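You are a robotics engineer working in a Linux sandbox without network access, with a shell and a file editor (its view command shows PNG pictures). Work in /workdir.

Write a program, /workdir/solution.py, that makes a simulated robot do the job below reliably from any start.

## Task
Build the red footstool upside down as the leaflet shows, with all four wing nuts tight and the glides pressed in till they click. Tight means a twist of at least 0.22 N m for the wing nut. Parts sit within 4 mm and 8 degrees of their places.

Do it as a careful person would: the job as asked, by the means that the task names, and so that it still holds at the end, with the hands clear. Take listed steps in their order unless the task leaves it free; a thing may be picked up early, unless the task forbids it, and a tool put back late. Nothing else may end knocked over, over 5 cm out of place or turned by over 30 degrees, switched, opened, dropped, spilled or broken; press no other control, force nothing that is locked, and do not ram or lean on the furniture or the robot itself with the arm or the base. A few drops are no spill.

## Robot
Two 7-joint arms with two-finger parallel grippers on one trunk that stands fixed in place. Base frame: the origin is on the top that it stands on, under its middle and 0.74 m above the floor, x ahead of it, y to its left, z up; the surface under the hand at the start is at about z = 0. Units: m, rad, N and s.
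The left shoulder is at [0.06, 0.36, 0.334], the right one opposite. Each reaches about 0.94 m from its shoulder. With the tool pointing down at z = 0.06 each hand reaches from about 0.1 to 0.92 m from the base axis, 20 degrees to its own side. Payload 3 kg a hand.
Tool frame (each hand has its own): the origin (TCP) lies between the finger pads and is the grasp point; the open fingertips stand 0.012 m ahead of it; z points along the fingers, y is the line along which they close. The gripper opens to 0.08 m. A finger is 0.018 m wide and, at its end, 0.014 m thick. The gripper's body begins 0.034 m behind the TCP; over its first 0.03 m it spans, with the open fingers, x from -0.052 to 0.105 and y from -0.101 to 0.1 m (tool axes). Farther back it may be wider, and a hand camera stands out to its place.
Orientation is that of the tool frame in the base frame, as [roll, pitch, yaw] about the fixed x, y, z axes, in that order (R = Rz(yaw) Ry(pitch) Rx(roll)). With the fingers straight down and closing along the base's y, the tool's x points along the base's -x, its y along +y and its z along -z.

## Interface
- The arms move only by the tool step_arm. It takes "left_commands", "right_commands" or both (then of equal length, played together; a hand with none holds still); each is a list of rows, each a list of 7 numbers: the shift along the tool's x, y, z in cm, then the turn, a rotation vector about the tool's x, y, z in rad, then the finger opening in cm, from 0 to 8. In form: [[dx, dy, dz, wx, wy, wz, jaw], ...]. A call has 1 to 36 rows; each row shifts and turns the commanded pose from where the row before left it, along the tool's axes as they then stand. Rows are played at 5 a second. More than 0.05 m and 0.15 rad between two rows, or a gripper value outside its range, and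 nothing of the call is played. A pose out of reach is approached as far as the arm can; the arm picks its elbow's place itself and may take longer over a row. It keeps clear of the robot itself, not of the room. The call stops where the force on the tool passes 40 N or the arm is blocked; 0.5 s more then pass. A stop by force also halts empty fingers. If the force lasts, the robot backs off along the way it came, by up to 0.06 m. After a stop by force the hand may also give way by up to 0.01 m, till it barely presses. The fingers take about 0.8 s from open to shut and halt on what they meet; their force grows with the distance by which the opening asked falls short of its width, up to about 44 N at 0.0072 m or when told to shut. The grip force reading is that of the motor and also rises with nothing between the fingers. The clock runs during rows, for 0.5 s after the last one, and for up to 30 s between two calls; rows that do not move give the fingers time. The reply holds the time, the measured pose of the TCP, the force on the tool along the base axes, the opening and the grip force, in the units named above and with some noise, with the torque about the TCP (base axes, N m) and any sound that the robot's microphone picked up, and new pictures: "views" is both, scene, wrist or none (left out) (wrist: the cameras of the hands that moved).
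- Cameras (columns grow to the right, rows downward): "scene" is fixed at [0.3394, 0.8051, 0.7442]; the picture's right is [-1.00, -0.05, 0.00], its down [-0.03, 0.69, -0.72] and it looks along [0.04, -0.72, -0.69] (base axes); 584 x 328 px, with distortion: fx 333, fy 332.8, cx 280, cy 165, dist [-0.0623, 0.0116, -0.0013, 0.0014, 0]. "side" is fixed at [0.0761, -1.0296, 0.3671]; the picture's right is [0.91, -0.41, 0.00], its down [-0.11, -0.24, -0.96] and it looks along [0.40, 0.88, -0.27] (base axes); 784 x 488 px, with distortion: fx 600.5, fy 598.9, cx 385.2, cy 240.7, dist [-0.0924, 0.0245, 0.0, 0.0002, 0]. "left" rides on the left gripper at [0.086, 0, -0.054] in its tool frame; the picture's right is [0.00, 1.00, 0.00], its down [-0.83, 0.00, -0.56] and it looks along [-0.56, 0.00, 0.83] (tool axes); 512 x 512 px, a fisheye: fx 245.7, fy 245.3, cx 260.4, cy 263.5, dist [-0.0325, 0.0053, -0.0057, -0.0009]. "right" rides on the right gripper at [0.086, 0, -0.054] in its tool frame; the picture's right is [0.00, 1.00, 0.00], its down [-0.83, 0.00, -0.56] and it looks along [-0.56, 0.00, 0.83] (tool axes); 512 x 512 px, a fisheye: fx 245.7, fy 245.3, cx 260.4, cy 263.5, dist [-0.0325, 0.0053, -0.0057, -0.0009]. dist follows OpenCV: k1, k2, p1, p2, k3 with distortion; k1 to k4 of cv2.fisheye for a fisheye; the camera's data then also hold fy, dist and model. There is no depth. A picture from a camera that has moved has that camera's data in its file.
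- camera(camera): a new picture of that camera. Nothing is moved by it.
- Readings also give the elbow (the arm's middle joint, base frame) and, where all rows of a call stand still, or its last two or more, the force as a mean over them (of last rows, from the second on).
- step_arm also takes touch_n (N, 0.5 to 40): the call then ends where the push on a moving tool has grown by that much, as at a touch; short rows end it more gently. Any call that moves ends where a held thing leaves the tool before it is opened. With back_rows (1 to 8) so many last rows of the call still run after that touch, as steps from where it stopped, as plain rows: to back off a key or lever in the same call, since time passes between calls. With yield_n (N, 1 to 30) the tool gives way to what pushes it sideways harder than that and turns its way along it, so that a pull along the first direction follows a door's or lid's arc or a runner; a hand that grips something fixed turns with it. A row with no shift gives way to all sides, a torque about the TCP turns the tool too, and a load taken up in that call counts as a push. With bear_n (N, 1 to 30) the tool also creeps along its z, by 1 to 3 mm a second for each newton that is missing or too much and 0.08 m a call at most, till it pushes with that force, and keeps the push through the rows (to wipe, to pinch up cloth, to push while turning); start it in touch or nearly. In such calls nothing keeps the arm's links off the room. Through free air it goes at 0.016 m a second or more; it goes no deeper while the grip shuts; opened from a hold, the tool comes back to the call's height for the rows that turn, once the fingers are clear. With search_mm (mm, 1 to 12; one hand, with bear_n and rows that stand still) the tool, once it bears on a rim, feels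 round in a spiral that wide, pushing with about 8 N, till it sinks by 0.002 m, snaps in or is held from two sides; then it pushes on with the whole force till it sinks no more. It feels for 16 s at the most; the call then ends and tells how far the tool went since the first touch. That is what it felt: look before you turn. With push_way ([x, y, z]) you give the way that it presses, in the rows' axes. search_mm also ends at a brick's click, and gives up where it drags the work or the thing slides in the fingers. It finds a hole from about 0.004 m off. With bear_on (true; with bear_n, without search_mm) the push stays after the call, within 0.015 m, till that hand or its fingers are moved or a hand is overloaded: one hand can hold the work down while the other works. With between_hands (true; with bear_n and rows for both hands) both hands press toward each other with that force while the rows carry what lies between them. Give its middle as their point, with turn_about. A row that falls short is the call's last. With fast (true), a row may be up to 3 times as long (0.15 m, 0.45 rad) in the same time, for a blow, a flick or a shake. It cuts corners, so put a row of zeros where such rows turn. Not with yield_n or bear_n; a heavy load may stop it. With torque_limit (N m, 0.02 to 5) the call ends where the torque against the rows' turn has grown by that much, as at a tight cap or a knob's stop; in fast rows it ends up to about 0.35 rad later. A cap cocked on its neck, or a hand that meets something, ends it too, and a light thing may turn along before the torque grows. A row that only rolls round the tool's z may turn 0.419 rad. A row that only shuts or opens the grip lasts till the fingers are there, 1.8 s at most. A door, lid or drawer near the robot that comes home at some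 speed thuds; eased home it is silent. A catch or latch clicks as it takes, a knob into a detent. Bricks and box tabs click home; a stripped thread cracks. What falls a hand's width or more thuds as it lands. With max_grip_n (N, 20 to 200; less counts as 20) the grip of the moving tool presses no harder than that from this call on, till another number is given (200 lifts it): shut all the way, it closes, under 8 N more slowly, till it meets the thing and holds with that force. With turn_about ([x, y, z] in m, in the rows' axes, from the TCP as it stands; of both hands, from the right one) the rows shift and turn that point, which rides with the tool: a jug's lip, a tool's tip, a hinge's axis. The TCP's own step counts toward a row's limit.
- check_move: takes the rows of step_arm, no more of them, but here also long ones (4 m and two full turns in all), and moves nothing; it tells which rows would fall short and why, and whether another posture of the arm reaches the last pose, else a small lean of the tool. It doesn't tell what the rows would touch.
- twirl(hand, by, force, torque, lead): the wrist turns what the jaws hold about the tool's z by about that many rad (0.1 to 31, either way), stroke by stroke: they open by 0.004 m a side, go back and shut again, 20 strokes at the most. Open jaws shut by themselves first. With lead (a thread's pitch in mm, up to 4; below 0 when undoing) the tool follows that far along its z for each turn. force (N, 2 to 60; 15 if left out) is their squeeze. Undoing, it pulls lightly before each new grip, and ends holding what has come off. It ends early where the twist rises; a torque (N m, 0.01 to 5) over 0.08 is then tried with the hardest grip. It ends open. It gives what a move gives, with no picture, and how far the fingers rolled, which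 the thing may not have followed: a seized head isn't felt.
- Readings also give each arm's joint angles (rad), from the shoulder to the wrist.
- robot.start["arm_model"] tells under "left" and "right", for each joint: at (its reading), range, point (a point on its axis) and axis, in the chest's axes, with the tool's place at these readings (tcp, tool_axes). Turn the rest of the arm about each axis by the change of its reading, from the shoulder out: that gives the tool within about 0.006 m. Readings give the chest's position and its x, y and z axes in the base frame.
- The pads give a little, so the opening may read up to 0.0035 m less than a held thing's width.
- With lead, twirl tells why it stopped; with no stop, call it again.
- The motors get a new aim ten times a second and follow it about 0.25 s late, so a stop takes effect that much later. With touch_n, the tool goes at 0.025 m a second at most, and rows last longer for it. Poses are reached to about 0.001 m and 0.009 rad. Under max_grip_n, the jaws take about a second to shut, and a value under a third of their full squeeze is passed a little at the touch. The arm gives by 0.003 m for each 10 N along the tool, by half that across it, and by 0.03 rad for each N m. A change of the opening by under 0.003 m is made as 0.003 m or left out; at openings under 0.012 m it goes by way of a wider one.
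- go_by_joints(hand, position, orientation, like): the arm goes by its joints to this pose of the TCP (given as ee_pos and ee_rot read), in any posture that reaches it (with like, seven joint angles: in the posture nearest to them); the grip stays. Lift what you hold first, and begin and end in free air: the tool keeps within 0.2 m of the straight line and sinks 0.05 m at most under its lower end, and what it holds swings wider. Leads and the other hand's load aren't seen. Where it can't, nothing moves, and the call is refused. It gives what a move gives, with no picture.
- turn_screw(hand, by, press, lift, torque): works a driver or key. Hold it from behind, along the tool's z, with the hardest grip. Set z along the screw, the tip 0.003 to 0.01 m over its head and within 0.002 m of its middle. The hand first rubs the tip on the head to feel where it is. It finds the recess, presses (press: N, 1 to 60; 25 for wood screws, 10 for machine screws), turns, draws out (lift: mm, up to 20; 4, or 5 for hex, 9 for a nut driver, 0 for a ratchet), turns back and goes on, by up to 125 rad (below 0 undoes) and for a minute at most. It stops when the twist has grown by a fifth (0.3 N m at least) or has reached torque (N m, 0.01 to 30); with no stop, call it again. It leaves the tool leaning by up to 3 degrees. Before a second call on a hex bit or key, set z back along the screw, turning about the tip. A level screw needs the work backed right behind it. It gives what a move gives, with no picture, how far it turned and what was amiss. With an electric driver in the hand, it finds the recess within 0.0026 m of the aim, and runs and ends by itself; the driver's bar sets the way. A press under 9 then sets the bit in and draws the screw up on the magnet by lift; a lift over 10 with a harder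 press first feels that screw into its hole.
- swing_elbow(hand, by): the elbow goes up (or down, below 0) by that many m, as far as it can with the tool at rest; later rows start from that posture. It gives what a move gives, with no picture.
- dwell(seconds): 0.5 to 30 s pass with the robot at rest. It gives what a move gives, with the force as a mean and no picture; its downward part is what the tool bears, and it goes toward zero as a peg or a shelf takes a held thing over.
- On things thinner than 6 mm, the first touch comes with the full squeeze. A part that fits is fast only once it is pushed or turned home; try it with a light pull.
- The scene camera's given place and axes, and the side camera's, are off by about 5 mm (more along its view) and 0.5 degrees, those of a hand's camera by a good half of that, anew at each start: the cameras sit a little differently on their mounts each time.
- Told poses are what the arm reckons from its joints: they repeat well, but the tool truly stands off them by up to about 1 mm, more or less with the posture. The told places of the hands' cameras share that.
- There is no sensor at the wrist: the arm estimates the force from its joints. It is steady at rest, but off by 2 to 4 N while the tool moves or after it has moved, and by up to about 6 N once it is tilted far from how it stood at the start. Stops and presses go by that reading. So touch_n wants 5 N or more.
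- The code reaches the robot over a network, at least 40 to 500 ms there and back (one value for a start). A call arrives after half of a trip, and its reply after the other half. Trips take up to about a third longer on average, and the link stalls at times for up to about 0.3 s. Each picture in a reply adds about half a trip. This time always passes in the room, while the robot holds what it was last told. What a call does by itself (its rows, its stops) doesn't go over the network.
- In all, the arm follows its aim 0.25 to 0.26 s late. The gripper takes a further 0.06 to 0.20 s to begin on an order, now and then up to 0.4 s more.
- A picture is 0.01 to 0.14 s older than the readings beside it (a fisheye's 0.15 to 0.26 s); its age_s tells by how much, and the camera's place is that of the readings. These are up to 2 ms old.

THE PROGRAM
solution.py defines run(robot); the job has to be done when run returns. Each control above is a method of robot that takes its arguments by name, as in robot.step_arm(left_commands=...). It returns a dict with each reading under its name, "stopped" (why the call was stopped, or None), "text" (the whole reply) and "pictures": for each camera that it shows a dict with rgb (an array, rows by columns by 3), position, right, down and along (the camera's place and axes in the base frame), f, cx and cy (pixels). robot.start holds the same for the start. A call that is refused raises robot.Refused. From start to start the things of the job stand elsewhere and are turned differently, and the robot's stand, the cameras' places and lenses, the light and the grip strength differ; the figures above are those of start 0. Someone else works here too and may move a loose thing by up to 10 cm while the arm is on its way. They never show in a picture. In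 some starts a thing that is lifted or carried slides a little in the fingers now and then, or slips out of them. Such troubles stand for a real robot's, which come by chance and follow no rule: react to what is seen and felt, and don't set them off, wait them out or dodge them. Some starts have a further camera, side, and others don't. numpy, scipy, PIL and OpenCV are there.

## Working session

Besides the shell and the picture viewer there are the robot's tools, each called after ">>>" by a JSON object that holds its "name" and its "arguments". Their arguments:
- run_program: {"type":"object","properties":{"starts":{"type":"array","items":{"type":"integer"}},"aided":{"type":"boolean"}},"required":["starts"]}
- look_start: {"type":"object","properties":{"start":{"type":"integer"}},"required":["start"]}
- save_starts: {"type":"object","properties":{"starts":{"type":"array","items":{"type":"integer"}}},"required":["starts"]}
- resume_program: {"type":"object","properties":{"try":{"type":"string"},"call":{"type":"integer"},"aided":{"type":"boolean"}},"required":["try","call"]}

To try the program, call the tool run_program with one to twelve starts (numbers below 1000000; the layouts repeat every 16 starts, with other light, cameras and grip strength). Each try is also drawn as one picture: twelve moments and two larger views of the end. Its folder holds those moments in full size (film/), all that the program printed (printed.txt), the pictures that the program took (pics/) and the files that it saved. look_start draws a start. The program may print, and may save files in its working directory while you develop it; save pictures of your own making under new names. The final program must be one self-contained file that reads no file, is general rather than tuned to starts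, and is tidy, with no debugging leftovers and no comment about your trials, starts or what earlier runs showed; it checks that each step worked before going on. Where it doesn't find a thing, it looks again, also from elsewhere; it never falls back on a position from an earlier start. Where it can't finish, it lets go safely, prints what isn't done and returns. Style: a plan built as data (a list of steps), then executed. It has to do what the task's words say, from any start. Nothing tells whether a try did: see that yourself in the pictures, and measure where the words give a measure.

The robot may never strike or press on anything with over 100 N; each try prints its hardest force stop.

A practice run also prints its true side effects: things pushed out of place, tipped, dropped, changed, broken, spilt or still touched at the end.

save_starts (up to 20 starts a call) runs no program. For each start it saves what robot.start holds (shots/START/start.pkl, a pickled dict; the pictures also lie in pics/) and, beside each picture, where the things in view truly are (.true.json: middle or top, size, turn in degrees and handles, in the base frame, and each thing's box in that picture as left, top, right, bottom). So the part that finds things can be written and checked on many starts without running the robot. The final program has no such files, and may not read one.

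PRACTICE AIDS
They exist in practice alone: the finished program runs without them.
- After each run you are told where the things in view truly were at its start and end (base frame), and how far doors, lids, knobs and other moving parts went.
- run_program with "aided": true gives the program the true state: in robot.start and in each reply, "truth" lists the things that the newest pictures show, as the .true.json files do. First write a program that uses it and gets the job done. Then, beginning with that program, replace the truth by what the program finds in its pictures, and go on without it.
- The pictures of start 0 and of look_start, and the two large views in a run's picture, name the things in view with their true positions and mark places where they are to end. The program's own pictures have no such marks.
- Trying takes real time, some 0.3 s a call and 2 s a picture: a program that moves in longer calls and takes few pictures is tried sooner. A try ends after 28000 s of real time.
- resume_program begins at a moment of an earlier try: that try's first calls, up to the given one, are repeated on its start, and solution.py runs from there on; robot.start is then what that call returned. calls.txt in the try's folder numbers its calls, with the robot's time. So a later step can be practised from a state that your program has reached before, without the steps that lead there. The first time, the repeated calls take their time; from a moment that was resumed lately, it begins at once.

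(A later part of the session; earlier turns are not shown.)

```bash
cd /workdir; cat src/70_shop.py
```

```text
# ---------------------------------------------------------------- the workplace: what is known of it, and looking at it

STAND = Shape('stand', None, [rod(108, (0, 64), at(-3)), rod(80, (64, 90), at(-3)), box((-105, 73), 56, (88, 112)),
                              box(56, 56, (0, 900), at(-3, 0, 105) @ turned(Y, -0.25)),
                              *(box((-95, 68), 192, (0, 20), at(0, y)) for y in (-360, 360))], step=0.008)  # with the arms' feet
HEAD = Shape('head', None, [box((-400, -20), 260, (760, 1250))], step=0.02)
UNSEEN = Shape('unseen', None, [box((-100, 860), 1700, (230, 232)), box((600, 860), 1100, (300, 302))], step=0.02)
NEXT_TABLE = Shape('next table', None, [box((-50, 800), 340, (60, 62)), box((540, 800), 270, (0, 280))], step=0.015)
SURVEY = [((0.60, 0.36, 0.36), 30, 25), ((0.45, 0.10, 0.34), -80, 20), ((0.22, 0.05, 0.36), -80, 34),
          ((0.44, 0.12, 0.34), 80, 10), ((0.35, 0.54, 0.34), 80, 30)]  # the left hand's place, yaw and pitch
LOOKOUTS = [np.array([x, y, 0]) for x in (0.14, 0.36, 0.56) for y in (-0.55, -0.28, 0, 0.28, 0.55)]
PARKED = np.array([1.05, -0.8, 0, 0.9, 0, 1.6, -0.5])
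PARTS = [LEG, LONG_RAIL, LONG_CLEAT, SHORT_CLEAT, NOTCHED_RAIL, NUT, GLIDE]
SEEN = 0.5  # the score from which a thing counts as found


class Workplace:
    """The two arms and the things on the table."""

    def __init__(self, robot):
        self.arms, self.rng = [Arm(robot, hand) for hand in HANDS], np.random.default_rng(0)
        self.active, self.bodies, self.built = self.arms[0], [], {}
        self.fixed = [Body(shape, np.eye(4)) for shape in (STAND, HEAD, UNSEEN)]
        self.ends, self.wall = (-0.72, 0.72), 0.77  # the table's y at its ends and x at the wall, till they are seen
        self.hints = []   # bodies that may be where the missing things are
        self.lost = {}    # where a thing of each shape was last missed
        self.visits = []  # the places that have been searched since

    @property
    def top(self):
        return next(b for b in self.bodies if b.shape is TOP)

    @property
    def things(self):
        return self.bodies + self.fixed[:1]

    def loose(self, *shapes):
        return [b for shape in shapes for b in self.bodies if b.shape is shape and b not in self.built.values()]

    def lacks(self, shape):
        return sum(b.shape is shape for b in self.bodies) < STOCK[shape]

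    def lose(self, body):
        self.bodies.remove(body)
        self.hints.append(Body(body.shape, body.T, 1.0))
        self.lost[body.shape], self.visits = body.middle, []

    def other(self, arm):
        return self.arms[1 - self.arms.index(arm)]

    def room(self, arm, bodies=None, parked=True):
        """What the arm has to keep clear of while the other one is parked, or else stays where it is."""
        other = copy.copy(self.other(arm))
        other.q = PARKED if parked else other.q
        return Room(arm, other, [b for b in bodies or self.bodies if b is not arm.held] + self.fixed, self.wall)

    def follow_path(self, arm, q):
        for _ in range(6):
            room = self.room(arm, parked=False)
            path = Passage(room, arm.q, q, arm.gripper, arm.load, self.rng).search() if np.abs(arm.q - q).max() > 0.01 else []
            if path is None:
                break
            if all(arm.swing(station, room) for station in path) or np.less(gap(arm.T, arm.chain.frames(q)[7]), (0.003, 0.03)).all():
                return
        arm.barred.append(q)
        raise Trouble(f'the {arm.hand} arm finds no free path')

    def travel(self, arm, q):
        """Brings the arm to a posture, once the other one is parked."""
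        if np.abs(self.other(arm).q - PARKED).max() > 0.3:
            self.follow_path(self.other(arm), PARKED)
        self.active = arm
        self.follow_path(arm, q)

    def look(self, arm, load=None):
        reply = arm.play([arm.aim] * 2, views='wrist')
        balls = [np.column_stack([a.chain.balls(a.chain.frames(a.q)), BALL_RADIUS])[:-3 if a is arm else None] for a in self.arms]
        balls += [BASE_BALLS + (*a.chain.shoulder[:2], 0, 0) for a in self.arms]
        balls.append(np.column_stack([apply(self.other(arm).T, HAND_BALLS[:, :3]), HAND_BALLS[:, 3]]))
        if arm.hand not in reply['pictures']:
            raise Trouble(f'the {arm.hand} camera gave no picture')
        return View(reply['pictures'][arm.hand], arm.lens, arm.T, arm.width, np.concatenate(balls), load)

    def look_from(self, arm, q):
        self.travel(arm, q)
        return self.look(arm, arm.load)

    def look_around(self, place, high=0.24):
        """Up to three views of a place from different sides, by the hand that suits it best."""
        choices = []
        for arm in [self.active] if self.active.held else self.arms:
            room, solids, stops = self.room(arm), arm.solids, []
            for yaw, (lean, rise) in itertools.product(ROUND, ((0.4, 0), (0.6, 0.08))):
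                T = hand_down((*place[:2], high + rise), yaw * DEG) @ pose((lean * (high + rise + 0.054) - 0.086, 0, 0))
                cost, q = room.posture(T, 0, arm.gripper, arm.q) if room.around_tool(T, solids) > 0.02 else (np.inf, None)
                stops += [(cost + 4 * rise + 0.25 * np.abs(q - arm.q).max(), apply(T, (0.086, 0, 0)), q)] if cost < 3 else []
            chosen = [min(stops, key=lambda stop: stop[0])] if stops else []
            while chosen and len(chosen) < 3:
                chosen.append(min(stops, key=lambda s: s[0] - 20 * min(0.6 * high, *(norm(s[1] - c[1]) for c in chosen))))
            if chosen:
                spread = min(norm(a[1] - b[1]) for a, b in itertools.combinations(chosen, 2))
                choices.append((sum(c[0] for c in chosen) - 30 * min(spread, 0.6 * high) + (arm is not self.active), arm, chosen))
        if not choices:
            raise Trouble('no hand reaches a place to look from')
        _, arm, chosen = min(choices, key=lambda choice: choice[0])
        order = min(itertools.permutations(q for _, _, q in chosen), key=lambda qs: np.abs(np.diff([arm.q, *qs], axis=0)).max(1).sum())
        return [self.look_from(arm, q) for q in order]

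    def search(self, shapes, views, low=(-1, -1, 0), high=(1, 1, 0.22), least=SEEN):
        """Searches the views for the missing things of these shapes, within a box on the table."""
        region = np.maximum(low, (-0.1, self.ends[0], 0)), np.minimum(high, (0.86, self.ends[1], 1))
        self.hints += discover(shapes, views, self.bodies, self.fixed[:1], region, self.rng, least)
        self.hints = [hint for hint in self.hints if self.lacks(hint.shape)]

    def refit(self, body, views, *leeways):
        """Fits a known body anew, with a later leeway only where that matches clearly better; gives the fitted copy."""
        others = [b for b in self.things if b is not body]
        trials = [fit(Body(body.shape, body.T), views, others, free) for free in leeways]
        return tumbled(max(enumerate(trials), key=lambda trial: trial[1].score - 0.08 * trial[0])[1], views, others)

    def shift_top(self, T):
        for body in self.built.values():
            body.T = T @ inv(self.top.T) @ body.T
        self.top.T = T

    def see_top(self, views):
        """Fits the top anew, and moves what is built on it along; tells whether it was seen."""
        self.shift_top(pose((*self.top.T[:2, 3], 0), Z * yaw_of(self.top.T)))
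        stool = [self.top, *self.built.values()]
        others = [b for b in self.things if b not in stool]
        rough = fit(Body(Assembly(stool), self.top.T), views, others, leeway((6, 6, 0.7), (0.2, 0.2, 2)))
        stayed, moved = (fit(Body(TOP, T), views, others + stool[1:], leeway((1, 1, 0.5), (0.2, 0.2, 0.3)), coarse=False)
                         for T in (self.top.T, rough.T))
        shifted = stayed.score < 0.7 and np.greater(gap(rough.T, self.top.T), (0.003, 0.02)).any()
        seen = moved if shifted or moved.score > stayed.score + 0.08 else stayed
        if max(seen.score, rough.score) > 0.4:
            self.shift_top(seen.T)
        return max(seen.score, rough.score) > 0.4

    def find_top(self, views):
        """Looks for the top anywhere on the table."""
        found = []
        discover([TOP], views, found, self.fixed[:1], ((0, -0.6, 0.05), (0.8, 0.6, 0.085)), self.rng, 0.2)
        if not found:
            raise Trouble('the top is not to be seen')
        return found[0]

    def review(self, place, high=0.24):
        """Looks around a place, checks the things that should be there, and searches it for those that are missing."""
        self.visits.append(place * (1, 1, 0))
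        views = self.look_around(place, high)
        if norm(place[:2] - self.top.T[:2, 3]) < 0.25 and not self.see_top(views) and not self.active.held:
            T = self.find_top(views).T
            self.shift_top(T @ turned(Z, np.pi * (T[:3, 0] @ self.top.T[:3, 0] < 0)))
            self.see_top(views)

        def in_sight(body, within):
            others = [b for b in self.things if b is not body]
            return norm(body.middle[:2] - place[:2]) < within and sum(v.shows(body.middle[None], others)[0] for v in views) > 1

        for body in [b for b in self.loose(*PARTS, PLATE, BAR) if b is not self.active.held and in_sight(b, 0.2)]:
            seen = self.refit(body, views, ON_TABLE if on_table(body) else ANYHOW)
            body.T = seen.T
            if seen.score < SEEN - 0.1:
                self.lose(body)
        self.hints = [hint for hint in self.hints if not in_sight(hint, 0.06)]
        self.search([PLATE, BAR] + PARTS, views, (*(place[:2] - 0.3), 0), (*(place[:2] + 0.3), 0.27))
        return views

    def find(self, shape, effort):
        """Looks for what is lacking of a shape at so many places at the most, the likeliest first."""
        last = self.lost.get(shape, self.top.middle)
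        for k in range(effort):
            hint = max((h for h in self.hints if h.shape is shape and h.score > 0.3), key=lambda h: h.score, default=None)
            if not self.lacks(shape):
                return
            if hint and k % 3 < 2:
                self.hints.remove(hint)
                self.review(hint.middle, np.clip(0.16 + hint.middle[2], 0.24 * (k == 0), 0.4))
            else:
                self.review(min(LOOKOUTS, key=lambda place: norm(place - last) + sum(norm(place - v) < 0.1 for v in self.visits)))

    def survey(self):
        """Finds the things on the table, and how the cameras sit on the hands."""
        views = []
        for arm in self.arms:
            arm.ceiling = 0.36
            arm.rise()
        for arm, side in zip(self.arms, (1, -1)):
            for (x, y, z), yaw, pitch in SURVEY:
                T = hand_down((x, y * side, z), yaw * side * DEG, pitch * DEG)
                views.append(self.look_from(arm, self.room(arm).posture(T, 0, arm.gripper, arm.q)[1]))
            balance(views[-len(SURVEY):])
        self.ends = table_ends(views)
        self.bodies = [self.find_top(views)]
        calibrate(self.bodies, views, self.things, (6, 5, 4, 3, 2.5, 2, 1.5))
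        self.search([LEAFLET], views, (0.4, -1, 0), least=0.3)
        self.search([PLATE, LEG, LONG_RAIL, BAR, LONG_CLEAT, SHORT_CLEAT, NOTCHED_RAIL], views)
        calibrate([b for b in self.bodies if on_table(b) and b.shape is not LEAFLET], views, self.things, (2.5, 2, 1.5, 1.3))
        self.search([NUT, GLIDE], views)
        self.wall = np.clip(max(apply(b.T, b.shape.cloud)[:, 0].max() for b in self.bodies) + 0.005, self.wall, 0.85)
        self.fixed[2:] = [Body(NEXT_TABLE, pose((0, y + 0.22 * np.sign(y), 0))) for y in self.ends]
        return views
```

```bash
cd /workdir; cat src/80_job.py
```

```text
# ---------------------------------------------------------------- taking parts and setting them in

HOPS = np.concatenate([np.zeros((2, 3)), ring(6)[[0, 3, 1, 4, 2, 5]] * 0.0013, ring(4) * 0.0025])
PADS = np.array([(x, 0, z) for x in (-7, 0, 7) for z in (-8, 0, 9)]) * MM
SLIPS = [(slide, swing, 0.85) for slide in (0, 0.011, 0.022) for swing in (0, -0.27, 0.27)] \
    + [(0, side * swing, 0.5) for swing in (0.5, 0.75, 1, 1.25, 1.5) for side in (-1, 1)]  # and the score that makes each needless
STANDS = {shape: [UPRIGHT] + [resting(shape, Y, angle) for angle in angles] for shape, angles in (
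    (LEG, ()), (LONG_RAIL, (90, -90)), (NOTCHED_RAIL, (90, -90)), (LONG_CLEAT, ()), (SHORT_CLEAT, ()), (NUT, ()), (GLIDE, (50, 90)))}


class Builder(Workplace):
    """Moves parts from the table into the stool."""

    def __init__(self, robot):
        super().__init__(robot)
        self.mishaps, self.clicked, self.upset = [], set(), False

    def target(self, seat):
        return (self.built[seat.base] if seat.base else self.top).T @ seat.T

    def sits(self, body, seat):
        T = inv(self.target(seat)) @ twins(body)[0]
        return any(np.less(gap(T, turned(Z, a * DEG)), (0.004, 0.2)).all() for a in seat.turns)

    def spots(self, body, any_rest=False):
        """Sites where a part may be set down to be taken anew: on free stretches of the table, a nut also on a leg."""
        shape, skyline = body.shape, Skyline([b for b in self.bodies + self.fixed if b is not self.active.held], self.arms)
        rests = RESTS.get(shape, [UPRIGHT] + LYING)
        present = min(rests, key=lambda rest: norm(rest[2, :3] - twins(body)[0][2, :3]))
        rests = [(rest, 0.6 * (rest is not UPRIGHT)) for rest in STANDS[shape]]
        rests += [(present, 0.6)] * (any_rest and not any(np.allclose(present, rest) for rest in STANDS[shape]))
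        if any_rest and body is self.active.held:  # at a pinch it is let go just as it hangs
            hanging = hand_down((0, 0, 0)) @ self.active.in_hand
            rests.append((raised(hanging, 0.002 - apply(hand_down((0, 0, 0)), self.active.solids.corners)[:, 2].min()), 8))
        xs, ys = np.arange(0.16, 0.62, 0.02), np.arange(self.ends[0] + 0.14, self.ends[1] - 0.14, 0.02)
        places, sites = np.stack(np.meshgrid(xs, ys, [0]), -1).reshape(-1, 3), []
        tall, low = skyline.distances(0.04), skyline.distances(0.003)
        worth = np.minimum(tall, 2 * low).clip(max=0.15)[skyline.cells(places)] - 0.08 * np.abs(places[:, 1])
        for _ in range(5):
            place, cramped = places[worth.argmax()], 0.15 - tall[skyline.cells(places[worth.argmax()])].clip(max=0.15)
            worth[norm(places - place) < 0.15] = -2
            for (rest, cost), yaw in itertools.product(rests, ROUND):
                T = laid(shape, rest, place, yaw)
                if low[skyline.cells(apply(T, shape.cloud))].min() > 0.015:
                    sites += [Site(T, drop=drop, cost=cost + drop / 0.012 + 20 * cramped * any_rest)
                              for drop in ((0, 0.006, 0.012, 0.018) if shape is GLIDE else (0, 0.003))]
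        if shape is NUT and not any_rest:
            sites += [Site(self.built[seat].T @ seat_pose(0, 0, LEG_TOP, yaw), cost=0.4) for seat in LEG_SEATS for yaw in ROUND]
        return sites

    def planner(self, parts, bodies=None):
        return Planner({arm: self.room(arm, bodies) for arm in self.arms}, self.active, parts, self.mishaps)

    def choose(self, seats):
        """The next move towards one of the seats; parts that lie awkwardly go first, while there is most room."""
        shape = seats[0].shape
        goals = [Site(self.target(seat) @ turned(Z, a * DEG), seat.high, drop, 10 * drop, seat=seat)
                 for seat in seats for a in seat.turns for drop in seat.drops]
        bodies = [self.active.held] if self.active.held else self.loose(shape)
        misplaced = [b for b in bodies if any(overlap(b, Body(shape, goal.T)) > 0.05 for goal in goals)]
        awkward = [b for b in bodies if twins(b)[0][2, 2] < 0.9]
        for group in [misplaced] if misplaced else [awkward, [b for b in bodies if b not in awkward]]:
            move = group and self.planner(group).best(goals, lambda: self.spots(group[0]))
            if move:
                return move
        return None

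    def see(self, body, views):
        """Fits a loose part anew, which has to be about where it was."""
        free, others = ON_TABLE if on_table(body) else leeway(1.5, 1.5), [b for b in self.things if b is not body]
        seen = slid(self.refit(body, views, free, 3 * free), views, others, 3 * free)
        if seen.score < 0.32:
            self.lose(body)
            raise Trouble(f'the {body.shape.name} is not where it was')
        if body.shape is LEG:
            turn_to_slots(seen, views, others, bias=0.5)
        body.T, body.score = seen.T, seen.score

    def see_held(self, arm, view, carried=True):
        """Measures how the part sits in the fingers, where it may have slid and swung if it was carried; tells whether that is known."""
        shape, others = arm.held.shape, [b for b in self.things if b is not arm.held]
        if len(Trace(arm.held, view, others, 0)) < 8:  # a leg hides it
            return True
        wide, down = leeway((4, 0.4, 4), (0.7, 5, 1.5), arm.T), unit(-arm.T[2, :3] * (1, 0, 1))
        best = self.refit(arm.held, [view], leeway((1.5, 0.4, 1), (0.7, 1.5, 1.5), arm.T), wide)
        best.score += 0.1
        if shape is NUT:  # the jaws turn its wings
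            guesses = [(arm.in_hand @ turned(Z, angle * DEG), 0.85) for angle in range(-48, 49, 8)]
        else:
            guesses = [(turned(Y, swing) @ pose(down * slide) @ arm.in_hand, enough) for slide, swing, enough in SLIPS]
        for in_hand, enough in guesses if carried and shape is not GLIDE else ():
            if best.score < enough and (shape is NUT or shape.solids.distance(apply(inv(in_hand), PADS)).min() < 0):
                seen = fit(Body(shape, arm.T @ in_hand), [view], others, wide)
                inside = -hand_solids(arm.width).nearest(apply(inv(arm.T) @ seen.T, shape.cloud))
                if seen.score > max(best.score, 0.95 - enough) and inside < (0.002 if shape is NUT else 0.006):
                    best = seen
        arm.held.score = best.score
        if best.score > 0.25:
            arm.held.T, arm.in_hand = best.T, inv(arm.T) @ best.T
        return best.score > 0.33 or shape is GLIDE

    def draw_off(self, arm):
        """Draws the held part off an arm's base, on which it would catch as it is lifted."""
        points, bases = apply(arm.held.T, arm.held.shape.cloud) * (1, 1, 0), [a.chain.shoulder * (1, 1, 0) for a in self.arms]
        out = np.concatenate([points - points.clip(base - 0.08 * X, base) for base in bases])
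        out = out[norm(out).argmin()]
        for clear in (0.1, 0.092, 0.084):
            T = pose(unit(out) * (clear - norm(out)) + 0.004 * Z) @ arm.aim
            if norm(out) < clear - 0.006 and self.room(arm).shaft(T, HOVER, arm.solids) < np.inf:
                arm.feel(T)
                break

    def take(self, move):
        """Takes a part and lifts it; tells False, with nothing done, where it stands too far from where it was thought to."""
        arm, grasp, site = move.arm, move.grasp, move.start.site
        body, site.body.T = site.body, site.T
        arm.fingers(grasp.width + SPARE)
        self.travel(arm, move.start.posture)
        for high in (0.03, 0):
            self.see(body, [self.look(arm)])
            if np.greater(gap(body.T @ grasp.T, site.T @ grasp.T), (0.006, 0.15)).any():
                self.mishaps.append(site.T @ grasp.T)
                arm.rise()
                return False
            arm.feel(raised(body.T @ grasp.T, high))
        arm.fingers(0)
        if arm.empty or not 0.6 * (HUB_LOW * MM if body.shape is NUT else grasp.width) < arm.width < grasp.width + 0.004:
            raise Trouble(f'the fingers missed the {body.shape.name}')
        arm.held, arm.in_hand = body, inv(grasp.T)
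        self.draw_off(arm)
        arm.rise()
        if not self.see_held(arm, self.look(arm)):
            arm.move(raised(arm.aim, (site.T @ grasp.T - arm.aim)[2, 3]), 0.02, touch_n=8)
            self.leave(arm, site.T)
            raise Trouble(f'the {body.shape.name} did not sit in the fingers as it should')
        return True

    def carry(self, move, finish):
        """Takes the part, unless it is held, and finishes the move; the end at which that goes wrong is dearer from then on."""
        arm, stop = move.arm, move.start
        try:
            if arm.held or self.take(move):
                stop = move.goal
                finish(move)
        except Trouble:
            if stop is move.start or not arm.empty:
                self.mishaps.append(stop.site.T @ move.grasp.T)
            raise

    def leave(self, arm, T):
        """Lets go of the held part, withdraws, and looks whether it stays in this pose."""
        body = arm.held
        arm.let_go()
        body.T = T
        arm.rise()
        return body, self.look(arm)

    def set_down(self, move):
        arm, site = move.arm, move.goal.site
        self.travel(arm, move.goal.posture)
        known = self.see_held(arm, self.look(arm))
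        goal = site.T @ inv(arm.in_hand)
        if known:
            arm.feel(raised(goal, site.drop + 0.008))
        arm.move(raised(goal, site.drop or -0.002), 0.006 if known else 0.015, touch_n=6 if known else 10)
        body, view = self.leave(arm, site.T)
        self.see(body, [view])

    def put_aside(self, body):
        """Takes a part, unless one is held already, and sets it down in the open."""
        body = self.active.held or body
        spots = self.spots(body, any_rest=True)
        move = spots and self.planner([body]).best(spots, list)
        if not move:
            raise NoRoom(f'the {body.shape.name} cannot be set aside')
        self.carry(move, self.set_down)

    def push(self, move):
        """Sets the held rake down behind a part and pushes that along, if the rake hangs as it should."""
        arm, site = move.arm, move.goal.site
        self.travel(arm, move.goal.posture)
        known = self.see_held(arm, self.look(arm))
        goal = raised(site.T, site.drop) @ inv(arm.in_hand)
        if known and np.less(gap(goal, site.T @ move.grasp.T), (0.03, 0.15)).all():
            arm.reach(raised(goal, move.goal.high), 0.05)
            arm.feel(goal)
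            arm.move(pose(site.slide) @ goal, 0.025, touch_n=20)
            arm.move(pose(unit(site.slide) * -0.004) @ arm.aim)
            arm.rise()
            site.pushed.T = site.result
        self.mishaps.append(site.T @ move.grasp.T)

    def rake(self, part):
        """Pushes a part towards the open with the end of a rail or a cleat, or brings that to where a hand can take it for this."""
        nook = Nook(self.planner([part]))
        options = [([b for b in self.loose(shape) if b is not part], list(nook.sites(shape))) for shape in RAKES]
        options = [(self.planner(rakes), sites, self.spots(rakes[0])) for rakes, sites in options if rakes and sites]
        move = min(filter(None, (planner.best(sites, list) for planner, sites, _ in options)), key=lambda move: move.cost, default=None) \
            or next(filter(None, (planner.best(sites, spots.copy) for planner, sites, spots in options[::-1])), None)
        if not move:
            raise NoRoom(f'the {part.shape.name} cannot be raked out')
        self.carry(move, self.push if move.goal.site.pushed else self.set_down)
        if move.arm.held:
            self.put_aside(move.arm.held)
            self.review(part.middle)

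    def loosen(self, part):
        """Takes a step towards getting a part into the open: sets it or a neighbour aside, or rakes it out."""
        gaps = {b: part.shape.solids.distance(apply(inv(part.T) @ b.T, b.shape.cloud)).min() for b in self.loose(*PARTS)} | {part: -1}
        ways = [(gaps[b], self.put_aside, b) for b in gaps if gaps[b] < 0.15] + [(0.04, self.rake, part)]
        for _, action, body in sorted(ways, key=lambda way: way[0]):
            with contextlib.suppress(NoRoom):
                return action(body)
            if self.active.held:
                break
        raise NoRoom(f'the {part.shape.name} is out of reach')

    def shut_in(self, part):
        """Whether a part will be hard to take once the stool stands, which may creep towards a glide as the nuts are turned."""
        stool = [Body(seat.shape, self.target(seat)) for seat in LEG_SEATS + LONG_RAIL_SEATS + NOTCHED_RAIL_SEATS]
        creep = pose(unit((part.middle - self.top.middle) * (1, 1, 0)) * 0.03)
        stool += [Body(b.shape, creep @ b.T) for b in stool + [self.top] if part.shape is GLIDE]
        return self.planner([part], stool + [b for b in self.bodies if b.shape not in PARTS] + [part]).ease() > 4

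    def make_room(self, targets):
        """Moves those parts to the open that are shut in, or that the stool would shut in."""
        given_up = []
        for _ in range(16):
            part = self.active.held or next((b for b in self.loose(*PARTS) if b not in given_up and self.shut_in(b)), None)
            if not part:
                break
            try:
                self.loosen(part)
            except NoRoom:
                given_up.append(part)
        return targets[0]

    def see_base(self, seat, view, again=False):
        """Fits anew what a seat belongs to; where that has only just been done, the hand may shade it."""
        seen = self.see_top([view])
        if seat.base:
            leg = self.refit(self.built[seat.base], [view], leeway((1.5, 1.5, 0.7), (0.7, 0.7, 1)))
            if leg.score > 0.4:
                self.built[seat.base].T, seen = leg.T, True
        if not seen and not again:
            raise Trouble('the stool is not where it was')

    def push_in(self, arm, goal, seat, drop):
        """Lowers the held part into its seat by feel; tells whether it went in."""
        for force in (8, 20):
            arm.move(raised(goal, drop or -0.002 - force / 3000), 0.008, touch_n=force)
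            high = arm.T[2, 3] - goal[2, 3]
            if seat.shape is NUT:
                arm.move(raised(arm.aim, 0.007), 0.005, touch_n=7)
                return arm.T[2, 3] - goal[2, 3] - high < 0.003 and abs(high) < 0.006
            if high < drop + 0.003 or high > seat.stages[-1] - 0.003:
                break
        return high < drop + 0.003

    def wiggle_in(self, arm, goal, seat, stage):
        """Circles a long part down past an edge, on which it would swing unfelt; tells whether both its ends are in."""
        circle = [pose(way * 0.002) @ raised(goal, stage + 0.0025 - k * 0.0002) for k, way in enumerate(np.tile(ring(6), (5, 1)))]
        arm.play(circle + [raised(goal, stage - h) for h in (0.004, 0.005, 0.006)], touch_n=14)
        known = self.see_held(arm, self.look(arm), carried=False)
        ends = apply(inv(self.target(seat)) @ twins(arm.held)[0], ends_of(seat.shape) * X)
        return known and ends[:, 2].max() < stage - 0.0025

    def insert(self, move):
        """Brings the held part into a seat, unless what is seen on the way calls for another plan."""
        arm, site, seat = move.arm, move.goal.site, move.goal.site.seat
        turn, stages, hops = inv(self.target(seat)) @ site.T, list(seat.stages), list(HOPS)

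        def sight(again=True):
            view = self.look(arm)
            if not self.see_held(arm, view):
                raise Trouble(f'the {seat.shape.name} is not to be seen in the fingers')
            self.see_base(seat, view, again)
            return aim()

        def aim():
            return pose(hops[0]) @ self.target(seat) @ turn @ inv(arm.in_hand)

        def astray(goal, leeway):
            return np.greater(gap(goal, site.T @ move.grasp.T), leeway).any()

        self.travel(arm, move.goal.posture)
        goal, clicks = sight(again=False), arm.clicks
        if astray(goal, (0.005, 0.08)):
            return
        arm.reach(raised(goal, move.goal.high + site.drop))
        arm.feel(raised(goal, stages[0] + 0.008))
        goal = sight()
        while stages:
            if astray(goal, (0.008, 0.15)):
                return arm.rise()
            arm.feel(raised(goal, stages[0] + 0.004))
            passed = seat.shape not in LONG_PARTS or self.wiggle_in(arm, goal, seat, stages[0])
            if passed and (len(stages) > 1 or self.push_in(arm, aim(), seat, site.drop)):
                goal, stages = aim(), stages[1:]
                continue
            arm.reach(raised(goal, stages[0] + 0.005), 0.03)
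            if len(hops) == 1:
                arm.rise()
                self.put_aside(arm.held)
                raise Trouble(f'the {seat.shape.name} does not go in')
            hops.pop(0)
            goal = sight()
        self.clicked |= {seat} if arm.clicks > clicks else set()
        body, view = self.leave(arm, self.target(seat) @ turn)
        self.see_base(seat, view, again=True)
        body.T = self.target(seat) @ turn
        self.see_seated(body, seat, view)

    def see_seated(self, body, seat, view):
        """Fits a part that was left in a seat; where one view does not show it there, more are taken."""
        if seat.shape is GLIDE:
            near_side = body.middle + unit((view.T[:3, 3] - body.middle) * (1, 1, 0)) * 0.007 + Z * 0.0055
            there = likeness('pale', view.read(view.project(near_side + ring(8) * 0.003))).mean() > 0.6
        else:
            leeways = [leeway((1, 1, 0.2), (0.3, 0.3, 1.5))] + [leeway((2, 2, 10), (4, 4, 2))] * (seat.shape in LONG_PARTS)
            seen = self.refit(body, [view], *leeways)
            if seat.shape is not NUT and not (seen.score > 0.45 and self.sits(seen, seat)):
                seen = self.refit(body, [view] + self.look_around(body.middle), *leeways)
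            body.T, there = seen.T, seen.score > 0.42 or seat.shape is NUT
        if not there:
            self.lose(body)
            raise Trouble(f'the {seat.shape.name} is not to be seen in its place')

    def set_in(self, seats):
        """Fills one of the seats, and gives that seat once its part has been seen in it."""
        shape = seats[0].shape
        for attempt in range(10):
            if self.active.held and self.active.held.shape is not shape:
                self.put_aside(self.active.held)
            if not self.active.held:
                for body, seat in itertools.product(self.loose(shape), seats):
                    if self.sits(body, seat):
                        self.built[seat] = body
                        return seat
                if self.lacks(shape) and not (attempt and self.loose(shape)):
                    self.find(shape, 3 if self.loose(shape) else 8)
                    continue
            if not self.loose(shape):
                raise Trouble(f'no {shape.name} is to be seen')
            move = self.choose(seats)
            if not move:
                self.loosen(self.active.held or self.loose(shape)[attempt % len(self.loose(shape))])
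            else:
                self.carry(move, self.insert if move.goal.site.seat else self.set_down)
        raise Trouble(f'the {shape.name} does not get to its place')

    def see_slots(self, leg, views):
        """Makes sure of the sides on which a leg has its slots, with more views where these leave a doubt."""
        if turn_to_slots(copy.copy(leg), views, [b for b in self.things if b is not leg]) < 0.6:
            views = views + self.look_around(leg.middle)
        turn_to_slots(leg, views, self.things, bias=0.1)

    def check_slots(self, groups):
        """Looks whether each leg has its slots inward, and sets it in anew where it has not."""
        for seat in groups[0]:
            if seat not in self.built:
                self.set_in([seat])
        views = self.look_around(self.top.middle)
        for seat in groups[0]:
            self.see_slots(self.built[seat], views)
            if not self.sits(self.built[seat], seat):
                del self.built[seat]
                raise Trouble('a leg has its slots the wrong way')
        return groups[0]

    def lay_out(self, shapes):
        """Finds the top and the parts."""
        views = self.survey()
        for shape in PARTS:
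            self.find(shape, 2)
        for leg in self.loose(LEG):
            self.see_slots(leg, views)
        return shapes[0]

    def recover(self):
        """After trouble: frees the hand, withdraws it, and looks what has become of the things around it."""
        arm, self.upset = self.active, False
        place = arm.T[:3, 3]
        if arm.held and arm.empty:
            self.lose(arm.held)
            arm.held = None
        elif arm.width > arm.opening + 0.002 and not arm.held:
            arm.let_go()
        if arm.ceiling > place[2] + 0.01:
            self.mishaps.append(arm.aim)
        arm.rise()
        if arm.held and not self.see_held(arm, self.look(arm)):
            self.put_aside(arm.held)
        if self.bodies:
            self.review(place)

    def stand_back(self, postures):
        """Sets down what a hand still holds, and parks both arms."""
        if self.active.held:
            self.put_aside(self.active.held)
        self.travel(self.active, postures[0])
        return postures[0]
```

```bash
cd /workdir; cat src/85_nuts.py src/90_plan.py
```

```text
# ---------------------------------------------------------------- work with an empty hand: the wing nuts and the glides

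TIGHT = 0.37       # N m as the arm reckons it, well above what is asked for
CLUTCH = 27        # N; jaws that shut on the wings with this force stall at about AMPLE
AMPLE = 0.48       # N m at which a stroke ends
STIFFNESS = 0.008  # N m for each degree that a nut turns once it bears
# Ways to take the wings, above the hub or on it: the tool's height (mm) and pitch, and how far the wings lag behind
# the jaws when these are shut and may lag when they are open (degrees).
BITES = [(25, 0, 0, 54), (18, 0, 27, 54), (19, 10, 25, 51), (19, -10, 25, 51), (20, 20, 23, 45), (21, 30, 21, 39)]


class Chore(NamedTuple):
    """A way to work on a part that has been set in: its cost, the fingers' opening, and the tool's poses."""
    cost: float
    opening: float
    poses: list


def orbit(centre, yaw, pitch):
    """Twelve tool poses that take the shut fingertips clockwise round an upright axis, while the hand sways above them."""
    level, out = hand_down(centre, yaw), []
    for way in apply(turned(Z, 15 * DEG), ring(12)):
        aside = np.sign(way) * (0.009, 0.014, 0) + 0.0098 * way
        out.append(level @ pose(aside, np.cross(Z, aside) / 0.16) @ turned(Y, pitch) @ pose(-0.012 * Z))
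    return out


def cranks(foot):
    return [Chore(abs(pitch) / 30, 0, orbit(foot + Z * (0.011 + abs(pitch) * 1e-4), yaw * DEG, pitch * DEG))
            for yaw in range(0, 360, 6) for pitch in (0, 10, 20, -15)]


def strokes(foot, wings, twist):
    """Turns of the hand that drive the wings on from this twist: the jaws shut on them from ahead, and then sweep on."""
    out = []
    for (height, pitch, lag, most), ahead, half, sweep in itertools.product(BITES, range(6, 79, 3), (0, 180), (0, 12, 24, 36)):
        by_tips = ahead > most
        shut = 0 if by_tips else ahead - lag
        if shut + sweep > 4 and twist + shut * STIFFNESS < AMPLE + 0.2 and not (by_tips and pitch):
            poses = [hand_down(foot + Z * height * MM, wings + (half - ahead - k) * DEG, pitch * DEG) for k in range(0, sweep + 1, 12)]
            short = max(0, AMPLE + 0.05 - twist - (shut + sweep) * STIFFNESS)
            cost = abs(pitch) / 60 + ramp(np.abs(ahead - 30), 15, 30) + 7 * short + by_tips * (2 + ahead / 40)
            out.append(Chore(cost, 0.042, poses))
    return out


def presses(head):
    """Poses in which the lowest edge of the shut fingertips lies on a point."""
    return [Chore(abs(pitch) / 25, 0, [hand_down(head, yaw * DEG, pitch * DEG) @ at(7 * np.sign(pitch), 0, -12)])
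            for yaw in range(0, 360, 15) for pitch in (0, 15, -15, 30, -30, 45)]


class Fitter(Builder):
    """Tightens and presses home what has been set in."""

    def prepare(self, chores, seat):
        """Picks a cheap chore on the part in a seat that a hand has room for, and brings that hand above its first pose."""
        rooms, best, touched = {arm: self.room(arm) for arm in self.arms}, (np.inf,), [self.built[seat]]
        low = [b for b in self.bodies if b.shape is not LEG] + touched
        for chore in sorted(chores, key=lambda c: c.cost):
            if chore.cost + 0.3 > best[0]:
                break
            solids, first, room = hand_solids(chore.opening), chore.poses[0], rooms[self.active]
            if any(room.around_tool(T, solids, touched) < 0.003 for T in chore.poses[::-1]):
                continue
            from_legs = min(room.around_tool(T, solids, low) for T in chore.poses)
            cost = chore.cost + 3 * max(0, 1 - from_legs / 0.012) ** 2 + room.shaft(first, seat.high, solids, touched)
            for arm, room in rooms.items() if cost < best[0] else ():
                strain, q = room.posture(first, seat.high, solids, arm.q)
                total = cost + strain + 0.4 * (arm is not self.active) + sum(np.less(gap(first, T), (0.05, 0.3)).all() for T in self.mishaps)
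                if total < best[0] and room.along(q, [raised(first, seat.high / 2)] + chore.poses, solids) > 0.002:
                    best = total, arm, chore, q
        if len(best) == 1:
            raise NoRoom(f'no hand has room at the {seat.shape.name}')
        _, arm, chore, q = best
        arm.fingers(chore.opening)
        self.travel(arm, q)
        return arm, chore

    def foot(self, seat):
        """Where a wing nut stands once it is tight."""
        return apply(self.target(seat), Z * (CAUGHT + CLEAT_FOOT + CLEAT_RISE - LOW_STUD) * MM)

    def see_nut(self, seat, views):
        """Fits how far a wing nut is on its stud, and how its wings stand."""
        nut = self.built[seat]
        others, T = [b for b in self.things if b is not nut], self.target(seat)
        T = raised(T, np.clip(nut.T[2, 3], self.foot(seat)[2], T[2, 3]) - T[2, 3])
        seen = max((fit(Body(NUT, T @ turned(Z, a * DEG)), views, others, leeway((0.6, 0.6, 2), (0.5, 0.5, 8)))
                    for a in range(0, 180, 20)), key=lambda b: b.score)
        nut.T, nut.score = seen.T, seen.score

    def close_in(self, arm, seat, poses, foot):
        """Comes down close over poses that were planned for a nut's foot, and gives them for where that is now."""
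        views = [self.look(arm)]
        self.see_base(seat, views[0])
        arm.reach(raised(pose(self.foot(seat) - foot) @ poses[0], arm.aim[2, 3] - poses[0][2, 3]))
        arm.feel(raised(pose(self.foot(seat) - foot) @ poses[0], 0.04))
        views.append(self.look(arm))
        self.see_base(seat, views[1], again=True)
        self.see_nut(seat, views)
        return [pose(self.foot(seat) - foot) @ T for T in poses]

    def draw_back(self, arm, seat):
        """Withdraws from a wing nut, and looks at it on the way."""
        arm.reach(raised(arm.aim, 0.055), 0.05)
        views = [self.look(arm)]
        arm.rise()
        views.append(self.look(arm))
        self.see_top(views)
        self.see_nut(seat, views)

    def spin_down(self, seat):
        """Spins a wing nut down its stud with the fingertips, till it stalls twice at one place."""
        foot = self.foot(seat)
        arm, chore = self.prepare(cranks(foot), seat)
        poses = self.close_in(arm, seat, chore.poses, foot)
        ways = unit(np.array([apply(T, 0.012 * Z) for T in poses]) - self.foot(seat))
        k, stalls = np.abs(ways @ self.built[seat].T[:3, 0]).argmin(), 0
        arm.feel(raised(poses[k], 0.03))
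        arm.feel(poses[k])
        for _ in range(10):
            stopped = arm.play([poses[(k + j) % 12] for j in range(1, 5 if stalls else 37)], touch_n=10)['stopped']
            k, stalls = np.argmin([gap(T, arm.aim)[0] for T in poses]) - bool(stopped), stalls + 1 if stopped else 0
            if stopped:
                arm.move(poses[k], 0.03)
            if stalls == 2:
                self.built[seat].T[2, 3] = self.foot(seat)[2]
                return self.draw_back(arm, seat)
        raise Trouble('the wing nut does not come down')

    @staticmethod
    def twist(arm, T, count):
        """The torque about the upright at this pose, as the mean of so many readings."""
        return np.mean([arm.play([T] * 3)[arm.hand + '_ft_torque'][2] for _ in range(count)])

    def stroke(self, seat, before):
        """Turns a wing nut on by its wings, till it is tight or there is no more room; gives the twist that it took."""
        foot = self.foot(seat)
        arm, chore = self.prepare(strokes(foot, yaw_of(self.built[seat].T), before), seat)
        poses = self.close_in(arm, seat, chore.poses, foot)
        wings = yaw_of(self.built[seat].T)
        arm.feel(poses[0])
        idle, force, twists = self.twist(arm, poses[0], 2), arm.force, [0]
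        arm.fingers(0, CLUTCH)
        for T in poses[:1] + [between(A, B, s) for A, B in zip(poses, poses[1:]) for s in (1 / 3, 2 / 3, 1)]:
            twists.append(self.twist(arm, T, 1) - idle)
            if np.mean(twists[-2:]) > AMPLE or norm((arm.force - force)[:2]) > 9:
                break
            if (0.0055 if T[2, 3] > foot[2] + 0.023 else 0.016) < arm.width < 0.022 and twists[-1] > 0.2:  # the jaws stall
                arm.play([T] * 3, max_grip_n=CLUTCH * np.clip(AMPLE / twists[-1], 1, 1.5))
                break
        loaded = self.twist(arm, T, 4)
        arm.fingers(chore.opening)
        twist = loaded - self.twist(arm, T, 4)
        self.draw_back(arm, seat)
        if wrap(wings - yaw_of(self.built[seat].T) - 60 * DEG, np.pi) < -57 * DEG:
            self.mishaps.append(poses[0])
        return twist

    def tighten(self, seats):
        seat, twist = seats[0], 0
        for attempt in range(9):
            if attempt % 3 == 0 and twist < 0.1:
                self.spin_down(seat)
            twist = self.stroke(seat, max(twist, 0.05))
            if twist > TIGHT:
                return seat
        raise Trouble('the wing nut does not get tight')

    def press(self, seats):
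        """Presses a glide with the shut fingertips till it clicks, or else proves to be home at the right height."""
        seat = seats[0] if seats[0] in self.built else self.set_in(seats[:1])
        if seat not in self.clicked:
            head = apply(self.target(seat), Z * GLIDE_TOP * MM)
            arm, chore = self.prepare(presses(head), seat)
            self.see_base(seat, self.look(arm))
            goal, clicks = pose(apply(self.target(seat), Z * GLIDE_TOP * MM) - head) @ chore.poses[0], arm.clicks
            for force in (30, 36):
                arm.feel(raised(goal, 0.015))
                arm.move(raised(goal, -0.016), 0.006, touch_n=force)
                off = abs(arm.T[2, 3] - goal[2, 3])
                if arm.clicks > clicks or off > 0.003:
                    break
            arm.rise()
            if arm.clicks == clicks and off > 0.003:
                self.lose(self.built.pop(seat))
                raise Trouble('the glide is not in its bore')
        return seat


# ---------------------------------------------------------------- the plan

class Step(NamedTuple):
    """Its action does the work at one of the targets that are left, checks it, and gives that target."""
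    words: str
    action: object
    targets: list
    needed: bool = True


PLAN = [
    Step('find the top and the parts', Fitter.lay_out, [TOP]),
    Step('move parts that would get shut in', Fitter.make_room, [TOP], needed=False),
    Step('set the legs into the sockets, slots inward', Fitter.set_in, LEG_SEATS),
    Step('look whether the slots face inward', Fitter.check_slots, [LEG_SEATS]),
    Step('slide the long rails into the slots', Fitter.set_in, LONG_RAIL_SEATS),
    Step('slide the notched rails into the slots, notch up', Fitter.set_in, NOTCHED_RAIL_SEATS),
    Step('lay the long cleat over its studs', Fitter.set_in, LONG_CLEAT_SEATS),
    Step('lay the short cleat over its studs', Fitter.set_in, SHORT_CLEAT_SEATS),
    Step('start the wing nuts on the studs', Fitter.set_in, NUT_SEATS),
    Step('tighten the wing nuts', Fitter.tighten, NUT_SEATS),
    Step('set the glides into the legs', Fitter.set_in, GLIDE_SEATS),
    Step('press the glides till they click', Fitter.press, GLIDE_SEATS),
]
LAST_STEP = Step('take the hands clear', Fitter.stand_back, [PARKED])
PATIENCE = 8  # how much trouble one step may meet


def carry_out(shop, step):
    """Does a step, with a new start after each trouble; tells whether it is done."""
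    left = list(step.targets)
    for _ in range(len(left) + PATIENCE):
        try:
            if shop.upset:
                shop.recover()
            done = step.action(shop, left)
            left = [target for target in left if target is not done]
        except Trouble as trouble:
            print(f'{step.words}: {trouble}')
            shop.upset = True
        if not left:
            return True
    return False


def run(robot):
    shop = Fitter(robot)
    undone = list(itertools.dropwhile(lambda step: carry_out(shop, step) or not step.needed, PLAN))
    if not carry_out(shop, LAST_STEP):
        undone.append(LAST_STEP)
    print('Not done: ' + '; '.join(step.words for step in undone) if undone else 'The footstool is built.')
```

```bash
cd /workdir; cat dev/lg.sh; ls runs | tail -8; dev/lg.sh 043_start140 1178 1204 | cut -c1-220
```

```text
#!/bin/bash
# compact log: lg.sh RUN [from_call [to_call]]   (env V=1 keeps force/torque and look rows)
python3 - "$@" <<'PY'
import sys,re,glob,os
f=glob.glob(f'/workdir/runs/{sys.argv[1]}*/log.txt')[0]; a=int(sys.argv[2]) if len(sys.argv)>2 else 0; b=int(sys.argv[3]) if len(sys.argv)>3 else 1e9
call=0; V=os.environ.get('V')
for l in open(f):
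    m=re.match(r'#(\d+)',l); call=int(m[1]) if m else call
    if not a<=call<=b: continue
    l=re.sub(r'step_ar (right|left_)=|\|? ?stops so far.*','',l.rstrip()); l=re.sub(r'(touch=\d+)\.\d+',r'\1',l); l=re.sub(r' +',' ',l).replace('[ ','[').replace(' ]',']').replace('views=wrist','V').replace('go_by_j','J')
    l=re.sub(r'stopped in row (\d+) \((right|left) hand\):',r'row\1',l); l=re.sub(r'(\d)\.(?=[ \]])',r'\1',l)
    if l.startswith((' refit',' held',' nut',' found')): l=re.sub(r'(\.\d)\d(?=[ \]])',lambda m:m[1],l.split(' at ')[1]).join([l.split(' at ')[0].replace('score ','')+' ',''])
    if not V:
        l=re.sub(r' M \[.*?\]','',l); l=re.sub(r' g[\d.]+','',l)
        if ' V ' in l: l=l.split(' ')[0]+' V'
        f3=re.search(r' F \[(.*?)\]',l)
        if f3 and max(abs(float(x)) for x in f3[1].split())<5: l=l.replace(f3[0],'')
    print(l[:230])
PY
041_start111
042_start111
043_start133
043_start134
043_start135
043_start136
043_start140
043_start143
#1178 t2685.8 r 3 p [341.2 82.7 152.8] w42.5
 twist 4 [0.13 0.01] w42.5
#1179 t2687.7 r 6 p [341.2 82.3 208] w42.5
#1180 V
#1181 t2690.4 r 5 p [341.3 82.1 278.1] w42.5
#1182 V
 top True at [301.46 77.71 -0.05] moved [-0.29 0.36 -0.06] 0.1
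 nut wing nut 0.48 [341.0 82.7 129.1] yaw 50.7 tilt 0.1 moved [0.0 0.2 -0.0] [-0.0 0.0 126.5]
-- stroke from 0.05 to 0.62, wings advanced 53
== saved s9_3 at call 1182, cpu 547 t2691 mem 966
#1183 t2695.3 r 1 p [341.4 82.2 277.8] w0.0
#1184 t2697.5 r J p [252.3 51.4 275.8] w0.0
-- prepare r0.0 y80 p7 n12 z151 (0.8s)
#1185 V
 top True at [301.67 77.36 0] moved [0.23 -0.24 0.05] -0.1
#1186 t2700.0 r 1 p [252.3 51.4 275.7] w0.0
#1187 t2704.1 r 17 touch=10 p [252.5 51.9 191.9] w0.0
#1188 t2704.9 r 1 touch=10 p [252.5 51.9 190.4] w0.0
#1189 V
 top True at [301.6 77.21 -0.03] moved [-0.08 -0.18 -0.03] 0.0
 nut wing nut 0.62 [262.0 72.2 135.4] yaw -48.4 tilt 0.0 moved [-0.3 0.2 1.4] [-0.0 -0.0 -1.4]
#1190 t2709.7 r 10 touch=10 p [279.3 88.8 180.2] w0.0
#1191 t2711.5 r 6 touch=10 p [279.3 88.7 150.5] w0.0
#1192 t2724.9 r 36 touch=10 p [282.3 60.6 150.6] w0.0
#1193 t2729.0 r 12 touch=10 p [247.3 84.8 150] w0.0 row9 TOUCH
#1194 t2730.1 r 2 p [237.9 79.6 151] w0.0
#1195 t2732.6 r 5 touch=10 p [278 88.5 150.5] w0.0
#1196 t2746.0 r 36 touch=10 p [281.5 60.2 150.3] w0.0
#1197 t2751.1 r 12 touch=10 p [277.6 88.5 150.8] w0.0
#1198 t2754.6 r 36 touch=10 p [255.2 50.2 150.7] w0.0 row8 TOUCH
#1199 t2756.3 r 5 p [282.5 58.8 150.3] w0.0
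#1200 t2758.8 r 6 touch=10 p [251.2 49.2 150.1] w0.0 row5 TOUCH
#1201 t2760.6 r 6 p [281.8 61.2 150.3] w0.0
#1202 t2762.4 r 6 p [281.9 60.7 205.9] w0.0
#1203 V
#1204 t2765.2 r 5 p [282 60.1 275.7] w0.0
```

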